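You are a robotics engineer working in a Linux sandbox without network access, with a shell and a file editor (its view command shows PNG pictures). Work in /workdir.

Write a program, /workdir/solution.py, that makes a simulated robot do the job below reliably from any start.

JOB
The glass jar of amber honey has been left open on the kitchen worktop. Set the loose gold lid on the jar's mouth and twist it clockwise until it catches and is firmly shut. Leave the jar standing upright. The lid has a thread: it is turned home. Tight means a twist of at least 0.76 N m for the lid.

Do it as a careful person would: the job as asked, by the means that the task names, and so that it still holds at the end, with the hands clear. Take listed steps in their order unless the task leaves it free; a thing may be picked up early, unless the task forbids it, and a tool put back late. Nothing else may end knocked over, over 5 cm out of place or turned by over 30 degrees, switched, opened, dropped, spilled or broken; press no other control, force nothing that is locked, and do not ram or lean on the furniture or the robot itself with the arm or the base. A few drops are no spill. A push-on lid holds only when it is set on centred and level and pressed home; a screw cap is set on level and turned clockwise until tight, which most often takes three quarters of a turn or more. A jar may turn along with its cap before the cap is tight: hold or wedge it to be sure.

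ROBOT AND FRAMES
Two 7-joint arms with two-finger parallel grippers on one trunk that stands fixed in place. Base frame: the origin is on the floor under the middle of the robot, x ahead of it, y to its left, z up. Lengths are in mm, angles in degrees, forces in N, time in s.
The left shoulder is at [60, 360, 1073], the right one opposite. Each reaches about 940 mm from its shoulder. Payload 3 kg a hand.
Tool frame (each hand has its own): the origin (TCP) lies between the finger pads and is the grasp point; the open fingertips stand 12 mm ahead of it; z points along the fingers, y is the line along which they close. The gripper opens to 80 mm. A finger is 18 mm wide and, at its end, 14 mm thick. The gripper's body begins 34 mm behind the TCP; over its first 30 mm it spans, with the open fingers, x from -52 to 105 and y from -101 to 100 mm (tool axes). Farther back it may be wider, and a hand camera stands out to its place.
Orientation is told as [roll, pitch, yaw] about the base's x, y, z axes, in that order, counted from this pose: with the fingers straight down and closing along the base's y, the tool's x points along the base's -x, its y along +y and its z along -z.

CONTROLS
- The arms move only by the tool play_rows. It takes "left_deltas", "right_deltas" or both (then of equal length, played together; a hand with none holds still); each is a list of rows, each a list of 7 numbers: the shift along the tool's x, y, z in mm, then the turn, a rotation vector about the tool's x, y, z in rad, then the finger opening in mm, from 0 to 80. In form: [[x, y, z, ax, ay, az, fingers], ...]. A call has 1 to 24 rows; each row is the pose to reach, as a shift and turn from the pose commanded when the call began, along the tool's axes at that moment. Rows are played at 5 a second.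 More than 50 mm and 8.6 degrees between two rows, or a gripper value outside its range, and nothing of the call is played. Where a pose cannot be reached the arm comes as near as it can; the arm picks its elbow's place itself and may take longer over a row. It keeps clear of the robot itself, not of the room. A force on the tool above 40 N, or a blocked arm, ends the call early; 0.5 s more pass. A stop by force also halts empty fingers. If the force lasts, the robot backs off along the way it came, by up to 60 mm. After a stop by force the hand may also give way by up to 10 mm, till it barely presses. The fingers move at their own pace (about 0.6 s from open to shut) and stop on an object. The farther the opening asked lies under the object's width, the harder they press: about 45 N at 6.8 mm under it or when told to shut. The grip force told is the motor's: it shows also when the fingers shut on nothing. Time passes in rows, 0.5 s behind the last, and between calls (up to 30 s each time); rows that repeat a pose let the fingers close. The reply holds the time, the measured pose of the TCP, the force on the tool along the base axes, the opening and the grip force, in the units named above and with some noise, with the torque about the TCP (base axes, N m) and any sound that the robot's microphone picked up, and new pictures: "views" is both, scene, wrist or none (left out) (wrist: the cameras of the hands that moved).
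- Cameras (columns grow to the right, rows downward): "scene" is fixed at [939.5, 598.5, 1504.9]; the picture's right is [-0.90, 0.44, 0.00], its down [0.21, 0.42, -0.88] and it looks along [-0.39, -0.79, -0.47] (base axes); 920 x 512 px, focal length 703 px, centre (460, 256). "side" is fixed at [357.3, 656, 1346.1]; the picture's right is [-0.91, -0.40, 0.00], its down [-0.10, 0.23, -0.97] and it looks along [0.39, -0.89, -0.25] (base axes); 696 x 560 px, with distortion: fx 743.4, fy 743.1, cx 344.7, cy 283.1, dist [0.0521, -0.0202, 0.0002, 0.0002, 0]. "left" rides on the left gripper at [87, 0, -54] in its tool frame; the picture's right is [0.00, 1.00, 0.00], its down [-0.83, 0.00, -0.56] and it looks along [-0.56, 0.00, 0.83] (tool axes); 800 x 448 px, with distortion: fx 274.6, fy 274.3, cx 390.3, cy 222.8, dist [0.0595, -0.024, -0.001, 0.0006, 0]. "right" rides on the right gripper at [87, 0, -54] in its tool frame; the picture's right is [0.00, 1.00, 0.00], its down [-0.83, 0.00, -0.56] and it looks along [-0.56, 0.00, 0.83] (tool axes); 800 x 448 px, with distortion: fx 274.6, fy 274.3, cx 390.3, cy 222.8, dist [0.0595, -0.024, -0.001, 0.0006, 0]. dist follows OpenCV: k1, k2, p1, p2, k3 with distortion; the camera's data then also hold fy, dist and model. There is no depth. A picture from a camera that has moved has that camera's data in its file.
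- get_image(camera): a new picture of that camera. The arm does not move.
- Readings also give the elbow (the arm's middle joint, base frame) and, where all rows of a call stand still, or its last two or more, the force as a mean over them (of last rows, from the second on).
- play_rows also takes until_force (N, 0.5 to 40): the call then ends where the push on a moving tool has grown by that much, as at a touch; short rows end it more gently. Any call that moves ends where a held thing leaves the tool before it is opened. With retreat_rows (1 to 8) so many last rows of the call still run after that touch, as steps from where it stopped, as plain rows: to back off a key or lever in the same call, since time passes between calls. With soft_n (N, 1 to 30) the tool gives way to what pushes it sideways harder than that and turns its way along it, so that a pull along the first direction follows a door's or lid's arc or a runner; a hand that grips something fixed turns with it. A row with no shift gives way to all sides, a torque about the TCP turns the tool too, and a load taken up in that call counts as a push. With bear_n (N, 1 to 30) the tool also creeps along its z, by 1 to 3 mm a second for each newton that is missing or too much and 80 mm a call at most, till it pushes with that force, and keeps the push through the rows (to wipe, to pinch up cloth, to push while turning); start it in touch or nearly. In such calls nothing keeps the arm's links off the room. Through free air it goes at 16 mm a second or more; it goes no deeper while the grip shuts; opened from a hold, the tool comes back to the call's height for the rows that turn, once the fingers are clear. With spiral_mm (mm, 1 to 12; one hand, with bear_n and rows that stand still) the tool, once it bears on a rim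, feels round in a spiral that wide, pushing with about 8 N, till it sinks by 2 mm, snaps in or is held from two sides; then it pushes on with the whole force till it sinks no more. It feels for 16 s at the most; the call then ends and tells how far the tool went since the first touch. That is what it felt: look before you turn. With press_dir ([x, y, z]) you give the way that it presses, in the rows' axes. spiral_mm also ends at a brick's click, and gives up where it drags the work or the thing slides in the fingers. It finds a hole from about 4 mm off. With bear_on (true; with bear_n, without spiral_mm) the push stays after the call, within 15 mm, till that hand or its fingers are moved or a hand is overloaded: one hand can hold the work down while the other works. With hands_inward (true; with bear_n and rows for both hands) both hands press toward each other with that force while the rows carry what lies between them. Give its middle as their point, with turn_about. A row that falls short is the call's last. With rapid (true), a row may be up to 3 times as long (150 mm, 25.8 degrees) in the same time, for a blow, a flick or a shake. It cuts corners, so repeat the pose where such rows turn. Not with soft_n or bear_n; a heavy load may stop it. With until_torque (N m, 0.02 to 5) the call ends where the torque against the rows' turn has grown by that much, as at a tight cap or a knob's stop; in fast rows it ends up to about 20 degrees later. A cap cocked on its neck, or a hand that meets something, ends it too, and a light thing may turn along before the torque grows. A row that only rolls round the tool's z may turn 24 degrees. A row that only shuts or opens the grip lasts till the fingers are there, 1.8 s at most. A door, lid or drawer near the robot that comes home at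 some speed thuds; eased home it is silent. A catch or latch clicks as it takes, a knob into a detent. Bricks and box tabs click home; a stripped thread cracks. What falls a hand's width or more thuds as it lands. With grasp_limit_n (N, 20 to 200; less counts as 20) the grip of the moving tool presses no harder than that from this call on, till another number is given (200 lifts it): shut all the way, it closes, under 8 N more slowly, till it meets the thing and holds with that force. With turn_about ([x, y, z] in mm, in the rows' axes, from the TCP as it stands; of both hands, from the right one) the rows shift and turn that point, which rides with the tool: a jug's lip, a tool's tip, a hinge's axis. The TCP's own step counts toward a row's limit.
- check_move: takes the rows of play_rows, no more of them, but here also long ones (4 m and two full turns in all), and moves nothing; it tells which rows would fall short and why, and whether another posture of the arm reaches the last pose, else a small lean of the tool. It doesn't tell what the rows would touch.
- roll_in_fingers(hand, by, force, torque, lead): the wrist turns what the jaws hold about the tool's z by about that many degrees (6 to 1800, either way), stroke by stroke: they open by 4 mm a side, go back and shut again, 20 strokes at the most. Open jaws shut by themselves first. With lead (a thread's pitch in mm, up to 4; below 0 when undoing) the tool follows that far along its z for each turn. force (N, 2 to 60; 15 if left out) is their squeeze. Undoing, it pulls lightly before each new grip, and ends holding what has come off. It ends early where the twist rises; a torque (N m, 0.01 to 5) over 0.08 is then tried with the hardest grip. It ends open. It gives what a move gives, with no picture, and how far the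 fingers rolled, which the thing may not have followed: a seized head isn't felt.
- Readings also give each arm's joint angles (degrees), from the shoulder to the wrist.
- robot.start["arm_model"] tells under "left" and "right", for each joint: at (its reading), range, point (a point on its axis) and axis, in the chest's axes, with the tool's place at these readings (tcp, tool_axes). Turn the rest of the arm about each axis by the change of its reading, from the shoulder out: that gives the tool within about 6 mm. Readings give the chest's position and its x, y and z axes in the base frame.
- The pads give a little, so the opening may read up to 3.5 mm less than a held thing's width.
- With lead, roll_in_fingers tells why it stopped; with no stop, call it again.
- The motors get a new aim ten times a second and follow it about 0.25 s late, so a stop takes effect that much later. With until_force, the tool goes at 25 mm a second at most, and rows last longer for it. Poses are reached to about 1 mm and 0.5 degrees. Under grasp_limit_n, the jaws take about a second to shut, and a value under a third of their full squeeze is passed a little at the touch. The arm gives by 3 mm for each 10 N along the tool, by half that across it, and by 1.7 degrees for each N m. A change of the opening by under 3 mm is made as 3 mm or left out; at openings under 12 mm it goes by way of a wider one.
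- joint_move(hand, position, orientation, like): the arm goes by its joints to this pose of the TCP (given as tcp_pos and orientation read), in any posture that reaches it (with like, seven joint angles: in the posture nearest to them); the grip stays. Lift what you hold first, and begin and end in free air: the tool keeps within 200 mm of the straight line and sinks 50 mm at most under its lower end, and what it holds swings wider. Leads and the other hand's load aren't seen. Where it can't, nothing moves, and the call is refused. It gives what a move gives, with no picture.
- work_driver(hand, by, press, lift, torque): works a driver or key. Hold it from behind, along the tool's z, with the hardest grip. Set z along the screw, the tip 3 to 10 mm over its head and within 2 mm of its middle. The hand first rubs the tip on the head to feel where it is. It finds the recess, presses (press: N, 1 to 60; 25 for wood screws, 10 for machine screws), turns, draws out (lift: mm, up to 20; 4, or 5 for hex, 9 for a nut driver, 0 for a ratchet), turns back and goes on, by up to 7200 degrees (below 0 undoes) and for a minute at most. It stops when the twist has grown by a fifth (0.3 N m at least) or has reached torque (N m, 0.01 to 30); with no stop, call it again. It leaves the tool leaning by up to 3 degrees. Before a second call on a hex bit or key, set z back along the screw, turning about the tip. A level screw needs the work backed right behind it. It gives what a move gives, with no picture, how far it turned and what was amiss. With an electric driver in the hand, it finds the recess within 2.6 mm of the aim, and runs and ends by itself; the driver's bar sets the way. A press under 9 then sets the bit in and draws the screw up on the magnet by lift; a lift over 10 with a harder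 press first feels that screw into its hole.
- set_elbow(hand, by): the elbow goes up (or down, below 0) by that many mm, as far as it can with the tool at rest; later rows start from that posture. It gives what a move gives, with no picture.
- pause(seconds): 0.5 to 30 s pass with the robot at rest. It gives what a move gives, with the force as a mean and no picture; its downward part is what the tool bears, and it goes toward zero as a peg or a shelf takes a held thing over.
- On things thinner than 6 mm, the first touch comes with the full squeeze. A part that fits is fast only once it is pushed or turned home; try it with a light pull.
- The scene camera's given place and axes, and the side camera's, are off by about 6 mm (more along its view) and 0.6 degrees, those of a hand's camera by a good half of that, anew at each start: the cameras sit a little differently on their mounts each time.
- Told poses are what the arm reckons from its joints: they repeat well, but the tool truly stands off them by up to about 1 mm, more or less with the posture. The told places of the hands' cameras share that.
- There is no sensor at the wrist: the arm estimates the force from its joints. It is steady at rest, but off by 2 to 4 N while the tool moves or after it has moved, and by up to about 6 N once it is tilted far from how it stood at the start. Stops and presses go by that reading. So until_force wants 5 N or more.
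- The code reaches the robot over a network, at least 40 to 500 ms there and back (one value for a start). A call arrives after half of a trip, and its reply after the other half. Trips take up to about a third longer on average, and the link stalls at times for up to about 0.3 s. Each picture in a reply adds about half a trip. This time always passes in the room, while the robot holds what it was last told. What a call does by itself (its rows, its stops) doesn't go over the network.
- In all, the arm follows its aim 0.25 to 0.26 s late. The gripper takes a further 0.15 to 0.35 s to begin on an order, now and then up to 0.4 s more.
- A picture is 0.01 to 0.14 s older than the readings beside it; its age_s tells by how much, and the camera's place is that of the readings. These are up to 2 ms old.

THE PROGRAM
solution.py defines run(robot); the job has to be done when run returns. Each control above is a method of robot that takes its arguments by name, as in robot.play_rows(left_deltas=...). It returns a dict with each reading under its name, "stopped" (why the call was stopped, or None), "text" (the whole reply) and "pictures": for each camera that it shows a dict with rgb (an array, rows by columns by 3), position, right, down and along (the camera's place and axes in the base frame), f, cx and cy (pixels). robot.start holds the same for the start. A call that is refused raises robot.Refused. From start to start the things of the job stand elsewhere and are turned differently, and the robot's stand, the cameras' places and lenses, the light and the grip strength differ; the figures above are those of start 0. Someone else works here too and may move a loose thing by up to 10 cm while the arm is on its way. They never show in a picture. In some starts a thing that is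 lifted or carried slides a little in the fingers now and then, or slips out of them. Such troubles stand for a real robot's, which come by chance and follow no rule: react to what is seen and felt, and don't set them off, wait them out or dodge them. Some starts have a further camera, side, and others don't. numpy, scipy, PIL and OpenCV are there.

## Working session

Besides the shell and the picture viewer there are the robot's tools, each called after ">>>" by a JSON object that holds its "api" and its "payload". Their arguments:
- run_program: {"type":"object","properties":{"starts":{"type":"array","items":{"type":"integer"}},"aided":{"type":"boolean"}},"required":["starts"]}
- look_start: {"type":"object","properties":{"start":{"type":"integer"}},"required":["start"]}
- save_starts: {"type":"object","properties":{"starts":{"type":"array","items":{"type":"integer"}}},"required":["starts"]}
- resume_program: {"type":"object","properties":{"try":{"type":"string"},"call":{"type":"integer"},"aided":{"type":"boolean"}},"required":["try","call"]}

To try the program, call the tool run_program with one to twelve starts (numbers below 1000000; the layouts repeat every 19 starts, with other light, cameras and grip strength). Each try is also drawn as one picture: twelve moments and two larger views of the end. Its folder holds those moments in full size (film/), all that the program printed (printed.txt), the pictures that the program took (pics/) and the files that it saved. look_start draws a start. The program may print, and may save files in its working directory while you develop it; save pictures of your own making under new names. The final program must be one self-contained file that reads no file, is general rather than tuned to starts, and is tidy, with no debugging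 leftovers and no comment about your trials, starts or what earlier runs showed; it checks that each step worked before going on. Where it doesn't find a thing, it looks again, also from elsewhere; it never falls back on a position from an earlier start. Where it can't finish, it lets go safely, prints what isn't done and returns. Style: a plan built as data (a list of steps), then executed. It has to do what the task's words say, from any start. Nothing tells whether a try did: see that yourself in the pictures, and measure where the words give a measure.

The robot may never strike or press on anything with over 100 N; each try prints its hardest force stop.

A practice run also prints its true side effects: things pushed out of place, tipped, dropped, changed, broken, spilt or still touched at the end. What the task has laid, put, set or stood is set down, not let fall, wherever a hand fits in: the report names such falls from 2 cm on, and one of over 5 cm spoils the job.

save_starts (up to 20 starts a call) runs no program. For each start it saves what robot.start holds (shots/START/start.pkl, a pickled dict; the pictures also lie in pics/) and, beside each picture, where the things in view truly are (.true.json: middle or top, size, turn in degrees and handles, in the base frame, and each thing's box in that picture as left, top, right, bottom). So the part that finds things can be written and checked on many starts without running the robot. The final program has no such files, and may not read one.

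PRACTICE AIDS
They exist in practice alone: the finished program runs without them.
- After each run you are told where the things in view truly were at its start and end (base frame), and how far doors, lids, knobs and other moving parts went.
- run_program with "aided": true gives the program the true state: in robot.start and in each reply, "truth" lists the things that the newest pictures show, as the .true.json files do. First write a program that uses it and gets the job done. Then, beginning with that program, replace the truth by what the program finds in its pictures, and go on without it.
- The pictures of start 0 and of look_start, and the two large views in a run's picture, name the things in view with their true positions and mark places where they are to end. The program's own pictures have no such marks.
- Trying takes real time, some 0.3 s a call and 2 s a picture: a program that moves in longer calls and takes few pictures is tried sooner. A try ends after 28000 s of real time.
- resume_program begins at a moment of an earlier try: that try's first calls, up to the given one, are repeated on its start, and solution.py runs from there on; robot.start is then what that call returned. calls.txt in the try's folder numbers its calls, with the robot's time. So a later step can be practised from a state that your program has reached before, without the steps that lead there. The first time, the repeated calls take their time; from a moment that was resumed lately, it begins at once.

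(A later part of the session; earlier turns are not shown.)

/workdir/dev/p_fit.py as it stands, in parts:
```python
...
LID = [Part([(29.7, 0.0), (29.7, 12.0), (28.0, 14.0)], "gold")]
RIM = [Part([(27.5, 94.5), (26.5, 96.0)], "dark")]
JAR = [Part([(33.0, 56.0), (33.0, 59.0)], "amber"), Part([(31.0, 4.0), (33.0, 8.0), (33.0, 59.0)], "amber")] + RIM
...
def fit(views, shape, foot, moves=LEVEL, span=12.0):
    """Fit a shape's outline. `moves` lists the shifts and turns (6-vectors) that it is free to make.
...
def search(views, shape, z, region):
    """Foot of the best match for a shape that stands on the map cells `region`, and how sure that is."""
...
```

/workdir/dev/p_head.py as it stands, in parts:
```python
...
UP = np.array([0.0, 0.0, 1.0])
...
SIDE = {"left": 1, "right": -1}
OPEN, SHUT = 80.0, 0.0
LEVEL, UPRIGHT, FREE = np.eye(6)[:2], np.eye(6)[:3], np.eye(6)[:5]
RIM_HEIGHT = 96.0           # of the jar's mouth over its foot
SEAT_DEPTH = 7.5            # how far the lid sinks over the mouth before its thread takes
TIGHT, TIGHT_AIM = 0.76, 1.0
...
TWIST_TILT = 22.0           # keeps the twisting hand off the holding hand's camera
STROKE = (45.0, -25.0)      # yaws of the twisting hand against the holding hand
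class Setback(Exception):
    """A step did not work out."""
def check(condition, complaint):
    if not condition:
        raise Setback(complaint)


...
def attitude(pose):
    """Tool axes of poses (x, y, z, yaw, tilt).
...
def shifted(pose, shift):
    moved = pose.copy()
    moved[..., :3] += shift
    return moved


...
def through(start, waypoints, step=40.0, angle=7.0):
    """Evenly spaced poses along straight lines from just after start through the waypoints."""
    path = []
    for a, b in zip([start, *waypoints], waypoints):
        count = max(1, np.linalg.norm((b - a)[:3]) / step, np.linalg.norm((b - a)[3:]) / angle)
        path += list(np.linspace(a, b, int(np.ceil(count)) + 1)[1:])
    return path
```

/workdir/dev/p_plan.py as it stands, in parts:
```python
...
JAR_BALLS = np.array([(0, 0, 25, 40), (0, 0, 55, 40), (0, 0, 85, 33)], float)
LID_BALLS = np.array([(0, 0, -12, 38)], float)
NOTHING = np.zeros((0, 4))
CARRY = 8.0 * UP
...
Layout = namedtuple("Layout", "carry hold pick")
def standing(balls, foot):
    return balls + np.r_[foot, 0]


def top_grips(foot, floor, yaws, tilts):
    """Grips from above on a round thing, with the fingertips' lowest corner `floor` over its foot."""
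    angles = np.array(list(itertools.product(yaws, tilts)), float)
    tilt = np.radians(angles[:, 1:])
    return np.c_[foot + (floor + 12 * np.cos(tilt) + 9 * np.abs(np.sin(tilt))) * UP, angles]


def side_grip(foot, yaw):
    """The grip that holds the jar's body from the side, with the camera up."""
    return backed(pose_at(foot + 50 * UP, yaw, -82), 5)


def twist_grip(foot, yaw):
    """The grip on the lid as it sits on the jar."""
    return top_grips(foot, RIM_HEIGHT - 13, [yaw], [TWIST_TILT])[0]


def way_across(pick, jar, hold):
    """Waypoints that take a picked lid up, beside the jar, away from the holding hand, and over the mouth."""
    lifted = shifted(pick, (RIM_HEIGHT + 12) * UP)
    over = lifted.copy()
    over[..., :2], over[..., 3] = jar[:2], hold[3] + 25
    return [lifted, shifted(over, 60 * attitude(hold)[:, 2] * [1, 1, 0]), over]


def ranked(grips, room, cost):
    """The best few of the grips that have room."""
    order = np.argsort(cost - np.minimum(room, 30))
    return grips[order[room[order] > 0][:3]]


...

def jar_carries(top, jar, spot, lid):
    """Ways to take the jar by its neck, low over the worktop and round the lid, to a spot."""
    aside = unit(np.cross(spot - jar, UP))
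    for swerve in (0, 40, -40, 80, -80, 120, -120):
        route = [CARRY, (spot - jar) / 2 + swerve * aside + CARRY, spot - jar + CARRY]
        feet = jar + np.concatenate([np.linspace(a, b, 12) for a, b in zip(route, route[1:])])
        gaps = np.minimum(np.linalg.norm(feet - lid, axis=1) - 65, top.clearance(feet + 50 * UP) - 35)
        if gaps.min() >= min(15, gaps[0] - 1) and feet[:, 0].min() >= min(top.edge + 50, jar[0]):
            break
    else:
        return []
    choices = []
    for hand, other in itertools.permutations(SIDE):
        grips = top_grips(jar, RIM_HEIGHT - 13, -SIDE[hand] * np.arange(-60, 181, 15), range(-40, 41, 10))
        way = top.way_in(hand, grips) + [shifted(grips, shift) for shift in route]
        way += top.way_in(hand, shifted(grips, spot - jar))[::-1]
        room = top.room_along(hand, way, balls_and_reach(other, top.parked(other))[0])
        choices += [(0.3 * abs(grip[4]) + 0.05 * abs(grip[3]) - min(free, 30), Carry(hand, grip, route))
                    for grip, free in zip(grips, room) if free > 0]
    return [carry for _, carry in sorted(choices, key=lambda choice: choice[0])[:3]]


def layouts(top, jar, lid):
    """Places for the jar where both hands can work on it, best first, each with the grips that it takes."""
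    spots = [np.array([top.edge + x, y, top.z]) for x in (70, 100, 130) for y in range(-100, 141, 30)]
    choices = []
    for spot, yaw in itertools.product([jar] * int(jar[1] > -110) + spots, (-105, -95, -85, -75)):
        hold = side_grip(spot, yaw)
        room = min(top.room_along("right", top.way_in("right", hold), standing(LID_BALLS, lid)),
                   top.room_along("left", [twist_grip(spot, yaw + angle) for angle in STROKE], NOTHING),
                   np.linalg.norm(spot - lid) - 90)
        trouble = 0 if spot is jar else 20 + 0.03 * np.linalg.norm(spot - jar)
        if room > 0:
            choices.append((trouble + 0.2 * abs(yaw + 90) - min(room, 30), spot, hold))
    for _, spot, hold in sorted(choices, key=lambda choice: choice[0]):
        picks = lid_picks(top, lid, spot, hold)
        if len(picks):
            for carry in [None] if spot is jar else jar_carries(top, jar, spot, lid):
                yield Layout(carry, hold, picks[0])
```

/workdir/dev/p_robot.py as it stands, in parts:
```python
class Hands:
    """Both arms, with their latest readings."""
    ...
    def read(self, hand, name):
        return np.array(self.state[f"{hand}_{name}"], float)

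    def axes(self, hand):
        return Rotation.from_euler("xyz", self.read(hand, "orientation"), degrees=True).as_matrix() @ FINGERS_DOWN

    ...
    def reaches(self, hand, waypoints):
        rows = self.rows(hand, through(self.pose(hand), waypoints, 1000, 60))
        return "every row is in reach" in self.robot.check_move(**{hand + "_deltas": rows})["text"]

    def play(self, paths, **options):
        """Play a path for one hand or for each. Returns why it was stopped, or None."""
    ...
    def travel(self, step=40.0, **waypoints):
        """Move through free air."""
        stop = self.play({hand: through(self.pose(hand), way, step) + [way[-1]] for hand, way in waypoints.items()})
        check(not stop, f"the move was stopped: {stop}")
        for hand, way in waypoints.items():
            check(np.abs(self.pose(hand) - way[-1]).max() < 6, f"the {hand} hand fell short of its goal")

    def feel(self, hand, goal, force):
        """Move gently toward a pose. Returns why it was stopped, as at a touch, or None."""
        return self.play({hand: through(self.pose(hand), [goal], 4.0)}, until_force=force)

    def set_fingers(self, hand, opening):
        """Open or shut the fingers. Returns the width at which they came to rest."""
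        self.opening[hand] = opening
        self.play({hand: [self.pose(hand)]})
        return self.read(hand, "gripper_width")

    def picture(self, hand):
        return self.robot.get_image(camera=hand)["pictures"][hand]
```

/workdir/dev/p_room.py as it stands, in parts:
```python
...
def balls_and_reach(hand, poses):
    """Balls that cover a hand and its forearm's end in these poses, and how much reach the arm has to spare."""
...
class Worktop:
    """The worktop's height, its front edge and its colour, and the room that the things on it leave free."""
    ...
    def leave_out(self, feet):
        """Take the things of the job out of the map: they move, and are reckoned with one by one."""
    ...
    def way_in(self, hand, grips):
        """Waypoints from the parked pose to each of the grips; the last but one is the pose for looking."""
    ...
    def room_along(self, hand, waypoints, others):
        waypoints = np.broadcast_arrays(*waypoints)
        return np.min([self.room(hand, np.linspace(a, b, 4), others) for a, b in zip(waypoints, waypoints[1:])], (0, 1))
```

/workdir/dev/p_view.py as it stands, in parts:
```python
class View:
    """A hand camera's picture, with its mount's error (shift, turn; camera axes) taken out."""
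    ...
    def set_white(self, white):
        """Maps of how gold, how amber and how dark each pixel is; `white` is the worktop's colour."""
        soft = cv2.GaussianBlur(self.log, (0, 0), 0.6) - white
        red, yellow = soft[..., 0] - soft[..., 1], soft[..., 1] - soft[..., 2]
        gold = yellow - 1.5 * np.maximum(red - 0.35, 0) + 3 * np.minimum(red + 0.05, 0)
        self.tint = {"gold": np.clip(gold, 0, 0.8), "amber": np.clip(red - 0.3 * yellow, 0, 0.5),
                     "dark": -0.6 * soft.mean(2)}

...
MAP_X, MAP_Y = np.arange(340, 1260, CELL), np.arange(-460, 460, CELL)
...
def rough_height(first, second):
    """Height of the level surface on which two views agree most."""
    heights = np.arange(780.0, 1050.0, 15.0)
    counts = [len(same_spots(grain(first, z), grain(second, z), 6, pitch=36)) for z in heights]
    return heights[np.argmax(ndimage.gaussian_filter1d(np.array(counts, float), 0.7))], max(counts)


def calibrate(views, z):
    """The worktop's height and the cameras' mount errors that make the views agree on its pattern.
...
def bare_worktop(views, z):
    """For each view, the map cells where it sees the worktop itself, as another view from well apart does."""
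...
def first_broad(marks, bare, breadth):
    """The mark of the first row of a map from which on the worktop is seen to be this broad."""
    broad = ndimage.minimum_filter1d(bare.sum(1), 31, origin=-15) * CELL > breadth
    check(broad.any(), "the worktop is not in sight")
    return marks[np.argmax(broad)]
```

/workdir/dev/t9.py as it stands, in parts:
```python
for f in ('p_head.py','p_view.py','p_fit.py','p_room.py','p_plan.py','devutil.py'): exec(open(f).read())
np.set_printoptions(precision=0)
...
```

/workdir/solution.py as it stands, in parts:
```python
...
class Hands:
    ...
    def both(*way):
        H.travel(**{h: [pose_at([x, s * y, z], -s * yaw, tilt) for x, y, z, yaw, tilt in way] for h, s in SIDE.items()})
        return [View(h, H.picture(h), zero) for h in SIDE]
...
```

View /workdir/dev/a.png

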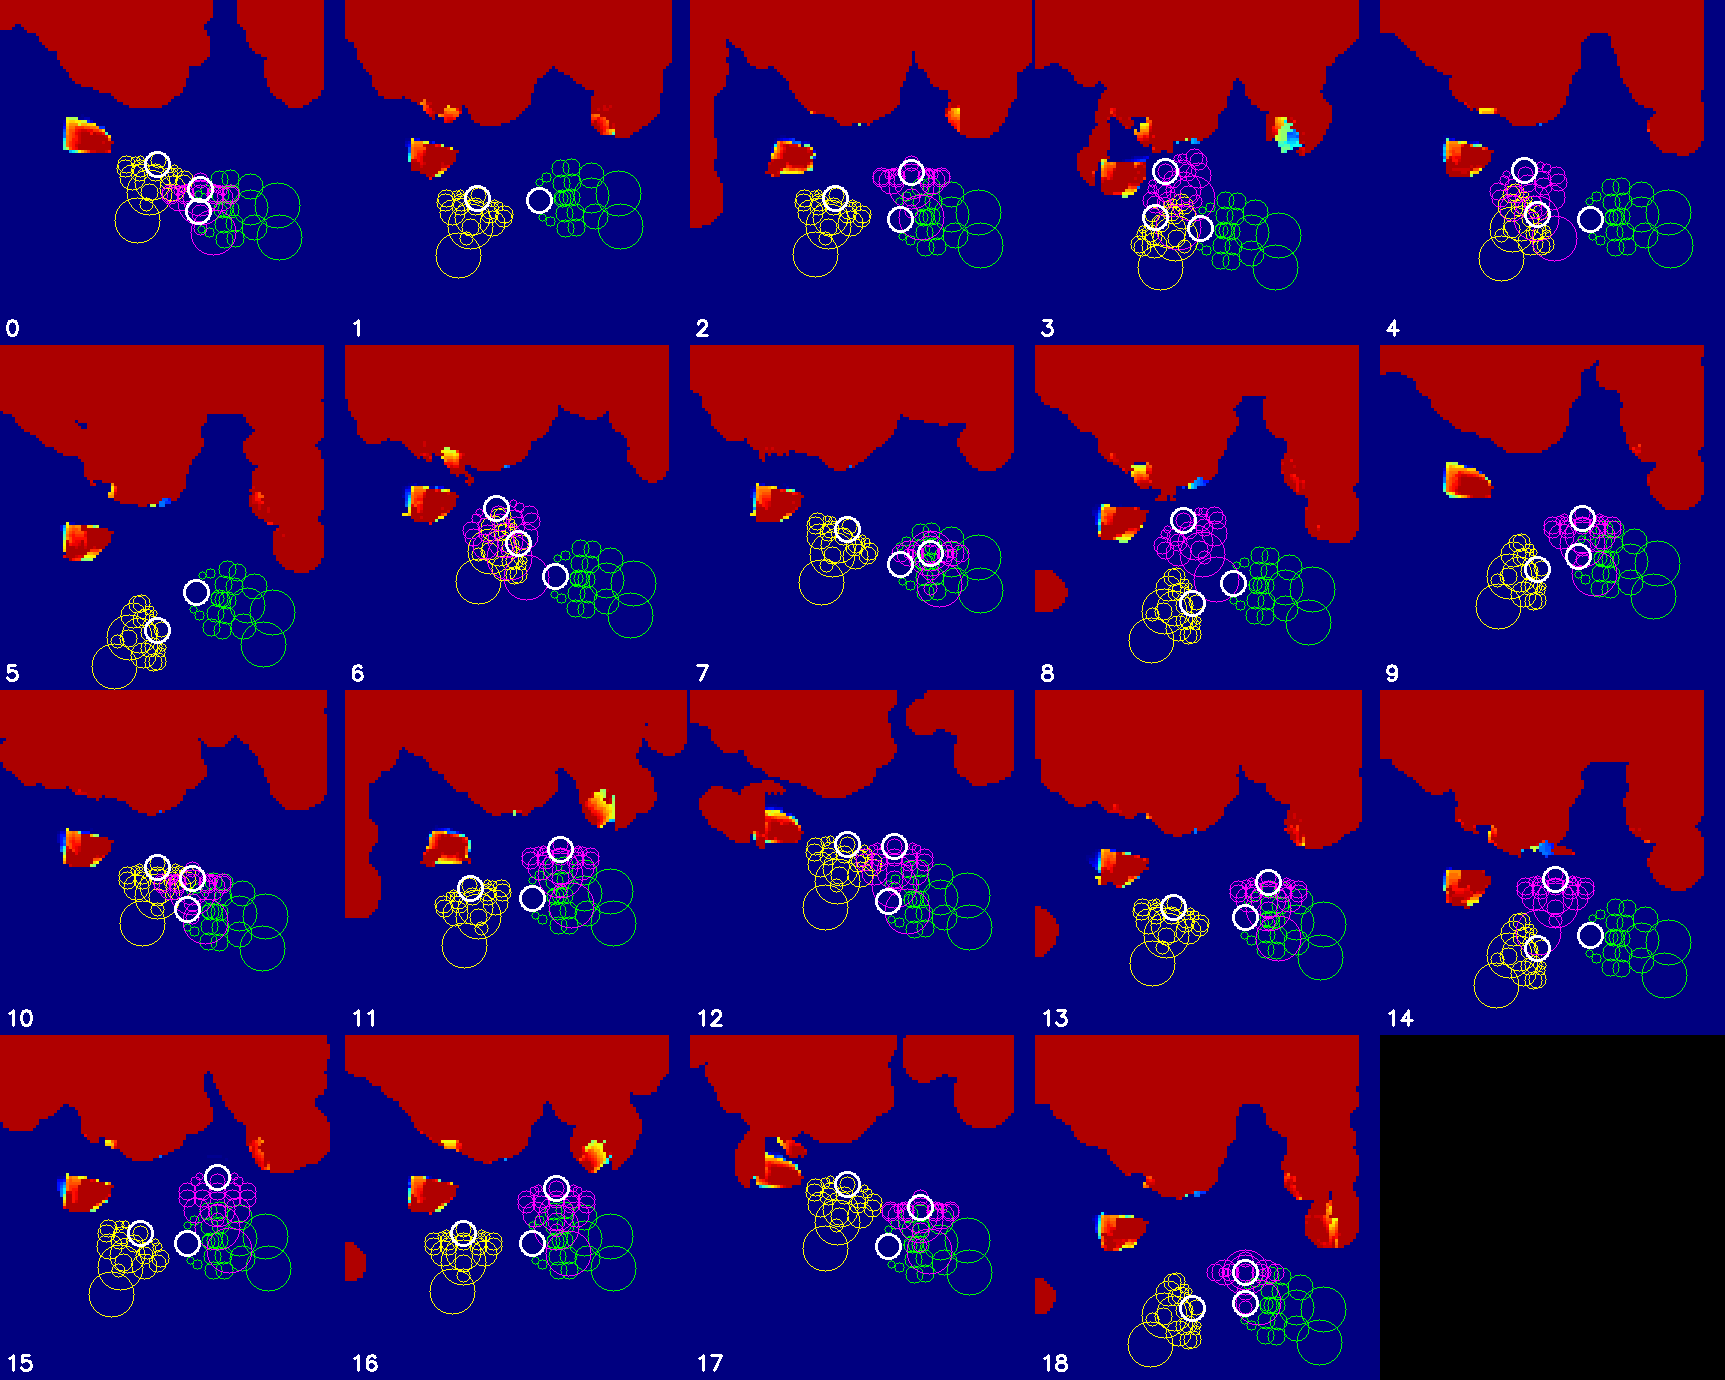

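```bash
cd /workdir/dev; python3 - <<'E'
s=open('p_plan.py').read()
a=s.index('def ranked'); b=s.index('def jar_carries'); c=s.index('def layouts')
s=s[:a]+'''def lid_pick(top, lid, jar, hold):
    """The left hand's best grip on the lying lid while the right hand holds the jar, and the room it has."""
    grips = top_grips(lid, 1.5, range(-180, 61, 15), (TWIST_TILT, 30))
    others = np.r_[standing(JAR_BALLS, jar), balls_and_reach("right", hold)[0]]
    room = top.room_along("left", top.way_in("left", grips) + way_across(grips, jar, hold)[:2], others)
    best = np.argmax(np.minimum(room, 20) - 0.5 * grips[:, 4] - 0.03 * np.abs(grips[:, 3] - hold[3] - 25))
    return grips[best], room[best]


'''+s[b:c]+'''def layouts(top, jar, lid):
    """Places for the jar where both hands can work on it, best first, each with the grips that it takes."""
    spots = [np.array([top.edge + x, y, top.z]) for x in (70, 100, 130) for y in range(-100, 141, 30)]
    choices = []
    for spot, yaw in itertools.product([jar] * int(jar[1] > -110) + spots, (-105, -95, -85, -75)):
        hold = side_grip(spot, yaw)
        room = min(top.room_along("right", top.way_in("right", hold), standing(LID_BALLS, lid)),
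                   top.room_along("left", [twist_grip(spot, yaw + angle) for angle in STROKE], NOTHING),
                   np.linalg.norm(spot - lid) - 90)
        if room > 0:
            pick, pick_room = lid_pick(top, lid, spot, hold)
            trouble = 0.2 * abs(yaw + 90) + (0 if spot is jar else 12 + 0.02 * np.linalg.norm(spot - jar))
            choices += [(trouble - min(room, pick_room, 20), spot, hold, pick)] * int(pick_room > 0)
    for _, spot, hold, pick in sorted(choices, key=lambda choice: choice[0]):
        for carry in [None] if spot is jar else jar_carries(top, jar, spot, lid):
            yield Layout(carry, hold, pick)
'''
open('p_plan.py','w').write(s)
E
cat > p_job.py <<'E'


class Job:
    """What is known of the scene, and the steps of the job."""

    def __init__(self, robot):
        self.hands = Hands(robot)
        self.mounts = {hand: np.zeros(6) for hand in SIDE}
        self.top = self.layout = self.jar = self.lid = None
        self.views = []
        self.seated = False

    # ---- looking

    def view(self, hand):
        view = View(hand, self.hands.picture(hand), self.mounts[hand])
        if self.top:
            view.set_white(self.top.white[hand])
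        return view

    def look_from(self, *way):
        """Move both hands alike, each on its own side, and take their pictures."""
        self.hands.travel(**{hand: [np.array(pose) * [1, side, 1, side, 1] for pose in way]
                             for hand, side in SIDE.items()})
        return [self.view(hand) for hand in SIDE]

    def look_round(self, edge, z):
        """Pictures from the sides, from above and from the front; the hands end parked."""
        sides = (min(edge + 130, 730), 200, z + 305, -85, 0)
        above = (min(edge + 250, 810), 150, z + 300, -195, -35)
        return self.look_from(sides) + self.look_from(above) + self.look_from(sides, (edge, 250, z + 270, -25, 20))

    def close_in(self, hand, shape, foot, grip):
        """Bring a hand before a thing and look at it from there. Returns how far off it stands."""
        self.hands.travel(**{hand: self.top.way_in(hand, grip)[:-1]})
        view = self.view(hand)
        found, _, (sure,) = fit([view], shape, foot, span=30)
        note(self, 'close', view, shape, found, sure)
        check(sure > 0.3 and np.linalg.norm(found - foot) < 12, "it is no longer where it was seen")
        return found - foot

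    def take(self, hand, grip, width):
        """Move in and shut the fingers on something of about this width."""
        check(not self.hands.feel(hand, grip, 10), "the fingers met something on their way in")
        check(abs(self.hands.set_fingers(hand, SHUT) - width) < 4, "the fingers did not shut on it")

    def set_down(self, hand):
        """Lower what a hand holds until it stands, and let go."""
        pose = self.hands.pose(hand)
        touched = self.hands.feel(hand, shifted(pose, -min(130, pose[2] - self.top.z - 11) * UP), 6)
        self.hands.set_fingers(hand, OPEN)
        return touched

    def withdraw(self, hand):
        """Take an open hand back to its parked pose."""
        pose, parked = self.hands.pose(hand), self.top.parked(hand)
        if np.abs(pose - parked).max() > 10:
            way = self.top.way_in(hand, pose)[2::-1] if pose[2] < self.top.z + 150 else self.top.way_in(hand, pose)[:1]
            self.hands.travel(**{hand: way + [parked]})

    # ---- steps

    def survey(self):
        views = [View(hand, self.hands.state["pictures"][hand], self.mounts[hand]) for hand in SIDE]
        pair = self.look_from((500, 170, 1250, 0, 10))
        z, _ = calibrate(pair, rough_height(*pair)[0])
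        views += pair + self.look_round(first_broad(MAP_X, bare_worktop(pair, z)[0], 150), z)
        z, self.mounts = calibrate(views, z)
        self.top = Worktop(views, z)
        for view in views:
            view.set_white(self.top.white[view.hand])
        self.views = views
        log('survey', z, self.top.edge, self.mounts)

    def clear_hands(self):
        for hand in SIDE:
            if self.hands.opening[hand] == SHUT:
                resting = self.seated or self.hands.pose(hand)[4] < -60 or self.hands.read(hand, "gripper_width") < 10
                self.hands.set_fingers(hand, OPEN) if resting else self.set_down(hand)
            self.withdraw(hand)

    def find_things(self):
        views, self.views = self.views or [self.view(hand) for hand in SIDE], []
        for again in (False, True):
            if again:
                views = views + self.look_round(self.top.edge, self.top.z)
            region = self.top.area & ndimage.binary_dilation(self.top.bare, iterations=25)
            (jar, sure_jar), (lid, sure_lid) = (search(views, shape, self.top.z, region) for shape in (JAR, LID))
            note(self, 'find', None, JAR, jar, sure_jar)
            note(self, 'find', None, LID, lid, sure_lid)
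            if sure_jar > 0.4 and sure_lid > 0.45:
                break
        check(sure_jar > 0.4, "the jar is not to be seen")
        check(sure_lid > 0.45, "the lid is not to be seen")
        if self.jar is None:
            self.top.leave_out([jar, lid])
        self.jar, self.lid = jar, lid

    def choose_layout(self):
        for self.layout in itertools.islice(layouts(self.top, self.jar, self.lid), 20):
            carry, hold, pick = self.layout
            ways = [("right", self.top.way_in("right", hold)), ("left", self.top.way_in("left", pick))]
            if carry:
                ways.append((carry.hand, self.top.way_in(carry.hand, carry.grip)
                             + [shifted(carry.grip, shift) for shift in carry.route]))
            log('layout', self.layout)
            if all(self.hands.reaches(hand, way) for hand, way in ways):
                return
        raise Setback("there is no room to work on the jar")

    def bring_jar(self):
        if not self.layout.carry:
            return
        hand, grip, route = self.layout.carry
        off = self.close_in(hand, JAR, self.jar, grip)
        self.take(hand, shifted(grip, off), 54)
        self.hands.travel(step=12, **{hand: [shifted(grip, off + route[0])] + [shifted(grip, shift) for shift in route[1:]]})
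        check(self.set_down(hand), "the jar did not meet the worktop")
        self.jar = self.jar + route[-1] - CARRY
        self.withdraw(hand)

    def hold_jar(self):
        hold = self.layout.hold
        off = self.close_in("right", JAR, self.jar, hold)
        self.take("right", shifted(hold, off), 68.5)
        view = self.view("right")
        foot, _, (sure,) = fit([view], RIM, self.jar + off, UPRIGHT, span=6)
        note(self, 'rim', view, RIM, foot, sure)
        check(sure > 0.5 and np.linalg.norm(foot - self.jar - off) < 6, "the jar's mouth is not before the holding hand")
        self.jar = foot

    def pick_lid(self):
        pick = self.layout.pick
        self.take("left", shifted(pick, self.close_in("left", LID, self.lid, pick)), 58.5)
        pick = self.hands.pose("left")
        self.hands.travel(step=25, left=way_across(pick, self.jar, self.layout.hold))
        self.lid = self.hands.pose("left")[:3] + (self.top.z - pick[2]) * UP

    def centre_lid(self, gap):
        """Bring the held lid level over the mouth, as the holding hand's camera sees both."""
        goal = self.jar + (RIM_HEIGHT + gap) * UP
        for _ in range(7):
            view, pose = self.view("right"), self.hands.pose("left")
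            self.lid, axes, (sure,) = fit([view], LID, self.lid, FREE, span=9)
            lean = np.degrees(np.arcsin(np.cross(UP, axes[:, 2]) @ attitude(pose)[:, 1]))
            note(self, 'hover', view, LID, self.lid, sure, axes, goal - self.lid, lean)
            check(sure > 0.3, "the lid is not in the fingers")
            miss = goal - self.lid
            if np.linalg.norm(miss[:2]) < 0.4 and abs(miss[2]) < 1 and abs(lean) < 2:
                return
            lean *= abs(lean) > 2
            aim = pose + [*miss, 0, lean]
            self.hands.travel(step=4, left=[aim])
            self.lid = self.lid + (self.hands.pose("left") - pose)[:3]

    def seat_lid(self):
        for attempt in range(5):
            self.centre_lid(3.0)
            pose = self.hands.pose("left")
            self.hands.feel("left", shifted(pose, -(SEAT_DEPTH + 8) * UP), 6)
            self.lid = self.lid + (self.hands.pose("left") - pose)[:3]
            view = self.view("right")
            foot, axes, (sure,) = fit([view], LID, self.lid, FREE, span=6)
            note(self, 'seat', view, LID, foot, sure, axes, foot - self.jar, self.lid - self.jar)
            if self.lid[2] < self.jar[2] + RIM_HEIGHT - SEAT_DEPTH + 2.5:
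                self.seated = True
                return
            before = self.hands.pose("left")
            self.hands.travel(step=4, left=[shifted(pose, 2 * UP)])
            self.lid = self.lid + (self.hands.pose("left") - before)[:3]
        raise Setback("the lid does not sink over the mouth")

    def new_grip(self):
        """Let go of the seated lid, turn back and take it again. Returns the pose at the stroke's end."""
        start, end = (twist_grip(self.jar, self.layout.hold[3] + angle) for angle in STROKE)
        self.hands.set_fingers("left", 72.0)
        self.hands.travel(left=[start])
        check(abs(self.hands.set_fingers("left", SHUT) - 58.5) < 3, "the fingers did not shut on the lid")
        return end

    def turn_home(self):
        for _ in range(14):
            end = self.new_grip()
            down = (-UP @ self.hands.axes("left")).tolist()
            path = through(self.hands.pose("left"), [end], angle=4.0)
            stop = self.hands.play({"left": path}, bear_n=6, press_dir=down, until_torque=0.4)
            log(self.hands.state['text'][-300:] if stop else '')
            if stop:
                return
        raise Setback("the lid turns without catching")

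    def twist(self):
        """The twist between the two hands, but for a fixed offset of the readings."""
        return (self.hands.read("left", "ft_torque")[2] - self.hands.read("right", "ft_torque")[2]) / 2

    def tighten(self):
        best = 0.0
        for _ in range(4):
            end = self.new_grip()
            self.hands.rest(1.5)
            slack, peak = self.twist(), 0.0
            for pose in through(self.hands.pose("left"), [end], angle=2.5):
                check(not self.hands.play({"left": [pose] * 4}), "the turn was stopped")
                twist = self.twist() - slack
                peak = max(peak, twist)
                log('twist', round(twist, 2))
                if twist > TIGHT_AIM or twist < peak - 0.25:
                    break
            self.hands.rest(1.5)
            held = self.twist()
            self.hands.set_fingers("left", 72.0)
            self.hands.rest(1.5)
            log('released', round(held - slack, 2), round(held - self.twist(), 2))
            best = max(best, peak)
            if peak > TIGHT_AIM:
                break
        check(best > TIGHT + 0.1, f"the lid took a twist of only {best:.2f} N m")
        print(f"The lid took a twist of {best:.2f} N m.")

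    def check_lid(self):
        self.withdraw("left")
        view = self.view("right")
        foot, axes, (sure,) = fit([view], LID, self.jar + (RIM_HEIGHT - 10) * UP, FREE, span=6)
        note(self, 'home', view, LID, foot, sure, axes, foot - self.jar)


Step = namedtuple("Step", "name action")
PLAN = [
    Step("survey the worktop", Job.survey),
    Step("take the hands clear", Job.clear_hands),
    Step("find the jar and the lid", Job.find_things),
    Step("choose where to work", Job.choose_layout),
    Step("bring the jar within reach of both hands", Job.bring_jar),
    Step("hold the jar", Job.hold_jar),
    Step("pick up the lid", Job.pick_lid),
    Step("set the lid on the mouth", Job.seat_lid),
    Step("turn the lid until it catches", Job.turn_home),
    Step("tighten the lid", Job.tighten),
    Step("see that the lid is home", Job.check_lid),
    Step("let go", Job.clear_hands),
]


def run(robot):
    job, at, setbacks = Job(Spy(robot)), 0, 0
    while at < len(PLAN):
        try:
            log('== ' + PLAN[at].name)
            PLAN[at].action(job)
            at += 1
        except (Setback, robot.Refused) as trouble:
            print(f"Could not {PLAN[at].name}: {trouble}")
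            log(f"Could not {PLAN[at].name}: {trouble}")
            setbacks += 1
            if setbacks > 3 or job.seated:
                return
            at = 1
E
python3 - <<'E'
s=open('/workdir/dev/p_robot.py').read()
s=s.replace('''    def picture(self''','''    def rest(self, seconds):
        self.state.update(self.robot.pause(seconds=seconds))

    def picture(self''')
open('/workdir/dev/p_robot.py','w').write(s)
E
cat > p_trace.py <<'E'


import pickle
np.set_printoptions(precision=1, suppress=True, linewidth=220)
TRUTH, LOG, NOTES = {}, open('trace.txt', 'w'), []
def log(*a): print(*a, file=LOG, flush=True)
class Spy:
    def __init__(s, robot): s.robot, s.start, s.Refused = robot, robot.start, robot.Refused; s.see(robot.start)
    def see(s, rep):
        for t in rep.get('truth', []):
            if t['name'] == 'honey jar': TRUTH['jar'] = t
            if t['name'] == 'lid' and 'size' in t and 50 < max(t['size'][:2]) < 70: TRUTH['lid'] = t
        rest = [l for l in rep.get('text', '').split('\n') if l and not l.startswith(('time_s', 'left_', 'right_', 'chest', 'every row', 'stopped in'))]
        if rest and rep is not s.start: log('   TEXT', str(rest)[:400])
        return rep
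    def __getattr__(s, name): return lambda **k: s.see(getattr(s.robot, name)(**k))
def trace(self, paths, options):
    s = self.state
    for h, p in paths.items():
        log(f"  {s['time_s']:6.1f} {h:5} {self.pose(h)} err {self.pose(h) - p[-1]} F {self.read(h, 'contact_force')} Tz {s['left_ft_torque'][2]} {s['right_ft_torque'][2]} w {s[h + '_gripper_width']} {s[h + '_finger_force']} {(s['stopped'] or '')[:90]}")
def note(job, tag, view, shape, foot, sure, axes=None, *more):
    name = 'lid' if shape is LID else 'jar'; t = TRUTH.get(name); err = None
    if t and foot is not None: err = foot - np.r_[t['centre'][:2], t['foot_top_z'][0]]
    lean = '' if axes is None else f'axis {np.degrees(axes[:2, 2])}'
    log('  SEE', tag, name, foot, 'sure', round(float(sure), 2), 'err', err, 'tilt', t and t.get('tilt'), 'yaw', t and t.get('yaw'), lean, *[np.round(m, 2) for m in more])
    if view is not None:
        NOTES.append(dict(tag=tag, name=name, hand=view.hand, picture={**view.picture, 'rgb': cv2.imencode('.png', view.picture['rgb'])[1]}, mount=job.mounts[view.hand], white=job.top.white[view.hand], foot=foot, axes=axes, sure=sure, truth=dict(TRUTH), jar=job.jar, z=job.top.z, left=job.hands.pose('left')))
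        pickle.dump(NOTES, open('notes.pkl', 'wb'))
E
cat > build.sh <<'E'
cd /workdir/dev; cat p_head.py p_view.py p_fit.py p_room.py p_plan.py p_robot.py p_trace.py p_job.py > ../solution.py; python3 -m pyflakes ../solution.py 2>/dev/null; python3 -m py_compile ../solution.py
E
sh build.sh; python3 t9.py | cut -c1-200
```

```text
0 625.0 jar [755. -74.] lid [822.  40.] hold [ 695. -105.  962.  -85.  -82.] pick [-15.  22.] carry ('right', array([ 0., 10.]), array([-30., -13.,   8.])) [ 19. 122.  48.] 1.1
1 575.0 jar [726. -59.] lid [730. 106.] hold [726. -64. 960. -85. -82.] pick [-15.  22.] carry None [23. 45.  0.] 1.0
2 575.0 jar [ 799. -131.] lid [730.  71.] hold [ 675. -105.  960.  -95.  -82.] pick [-15.  22.] carry ('right', array([ 0., 10.]), array([-62.,  16.,   8.])) [ 23. 118.  29.] 1.1
3 521.0 jar [803. 113.] lid [680. 140.] hold [651. -45. 961. -95. -82.] pick [ 0. 22.] carry ('left', array([45., 30.]), array([-76., -76.,   8.])) [ 23. 100.   9.] 1.5
4 575.0 jar [806.  76.] lid [688.  40.] hold [705. -75. 961. -85. -82.] pick [-60.  22.] carry ('right', array([15., 40.]), array([-18., -96.,   8.])) [23. 29. 35.] 0.7
5 477.0 jar [600. -65.] lid [499.  40.] hold [ 599.  -70.  961. -105.  -82.] pick [-75.  22.] carry None [23. 21.  0.] 0.6
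6 573.0 jar [823.  55.] lid [730.  -2.] hold [ 673. -105.  961.  -95.  -82.] pick [-75.  22.] carry ('right', array([15., 40.]), array([ -18., -133.,    8.])) [23. 73. 35.] 1.0
7 575.0 jar [ 705. -181.] lid [768.  40.] hold [ 675. -105.  960.  -95.  -82.] pick [-30.  22.] carry ('right', array([0., 0.]), array([-15.,  40.,   8.])) [ 23. 116.  60.] 1.4
8 525.0 jar [791.  65.] lid [570.  40.] hold [625. -75. 959. -95. -82.] pick [-75.  22.] carry ('right', array([30., 30.]), array([-83., -68.,   8.])) [23. 34. 35.] 0.7
9 625.0 jar [798. -79.] lid [662.  40.] hold [695. -75. 962. -95. -82.] pick [-75.  22.] carry ('right', array([ 0., 20.]), array([-52.,   4.,   8.])) [23. 45. 58.] 0.6
10 575.0 jar [757. -52.] lid [786.  40.] hold [ 675. -105.  960.  -95.  -82.] pick [-15.  22.] carry ('right', array([ 0., 10.]), array([-41., -24.,   8.])) [ 23. 122.  38.] 1.5
11 575.0 jar [ 835. -115.] lid [730. 125.] hold [705. -75. 960. -85. -82.] pick [-15.  22.] carry ('right', array([ 0., 20.]), array([-65.,  22.,   8.])) [20. 58. 37.] 1.3
12 625.0 jar [843. -86.] lid [849.  40.] hold [ 695. -105.  961.  -85.  -82.] pick [ 0. 30.] carry ('right', array([ 0., 30.]), array([-74.,  -7.,   8.])) [ 20. 130.  48.] 1.3
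13 523.0 jar [ 748. -163.] lid [680.  90.] hold [ 653. -105.  962.  -95.  -82.] pick [-15.  22.] carry ('right', array([ 0., 20.]), array([-48.,  32.,   8.])) [23. 84. 67.] 1.1
14 475.0 jar [755.  -7.] lid [571.  40.] hold [605. -75. 960. -95. -82.] pick [-75.  22.] carry ('left', array([ 0., 20.]), array([-75., -32.,   8.])) [23. 43. 31.] 0.6
15 575.0 jar [ 881. -119.] lid [730.  86.] hold [705. -75. 960. -85. -82.] pick [-15.  22.] carry ('right', array([ 0., 40.]), array([-88.,  24.,   8.])) [22. 64. 42.] 1.0
16 575.0 jar [ 851. -103.] lid [730. 143.] hold [705. -75. 960. -85. -82.] pick [ 0. 22.] carry ('right', array([ 0., 30.]), array([-73.,  16.,   8.])) [23. 60. 47.] 1.3
17 625.0 jar [ 801. -155.] lid [861.  40.] hold [ 695. -105.  962.  -85.  -82.] pick [-15.  30.] carry ('right', array([ 0., 10.]), array([-53.,  28.,   8.])) [ 11. 130.  33.] 1.3
18 475.0 jar [ 626. -100.] lid [531.  40.] hold [ 575. -105.  961.  -95.  -82.] pick [-75.  22.] carry ('right', array([0., 0.]), array([-26.,   0.,   8.])) [23. 22. 41.] 0.6
```

>>> {"api": "run_program", "payload": {"starts": [2], "aided": true}}

```text
start 2: the program ran to its end; ended at 223 s after 142 calls; force stops 0; side effects: none; picture: runs/010_start2/film.png
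truly, at the start (base frame, mm): honey jar middle [799.0, -131.0, 958.0], turned -152.0 degrees; lid middle [838.0, 180.0, 1111.0], turned -100.0 degrees; shelf stable milk carton middle [838.0, 180.0, 1011.0], turned -100.0 degrees; lid middle [730.0, 71.0, 917.0], turned 90.0 degrees
truly, at the end (base frame, mm): honey jar middle [676.0, -100.0, 958.0], turned -169.0 degrees; lid middle [676.0, -100.0, 1005.0], turned 35.0 degrees; lid middle [838.0, 180.0, 1111.0], turned -100.0 degrees; kettle switch middle [931.0, -37.0, 948.0], turned to 0.0 degrees (shut 0.0, open 14.0); tumbler middle [950.0, -299.0, 956.0], turned 90.0 degrees; shelf stable milk carton middle [838.0, 180.0, 1011.0], turned -100.0 degrees; kettle middle [1028.0, -13.0, 1024.0], turned -90.0 degrees; cocoa tin middle [1078.0, -239.0, 973.0], turned -80.0 degrees; kettle base middle [1028.0, 18.0, 921.0], turned -90.0 degrees; lid middle [1078.0, -239.0, 1030.0], turned -80.0 degrees; kettle lid middle [1028.0, 15.0, 1125.0], turned to -0.0 degrees (shut 0.0, open 82.0)
truly, parts that move: kettle switch turns from 0 (shut) to 14 (open) degrees: 0 at the start, 0 to 0 on the way, 0 at the end; kettle lid turns from 0 (shut) to 82 (open) degrees: -0 at the start, -0 to -0 on the way, -0 at the end
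Could not bring the jar within reach of both hands: the move was stopped: stopped in row 9 (right hand): the held thing left the tool; the commanded pose is now the measured one
Could not hold the jar: it is no longer where it was seen
Could not set the lid on the mouth: the lid does not sink over the mouth
Could not hold the jar: it is no longer where it was seen
```

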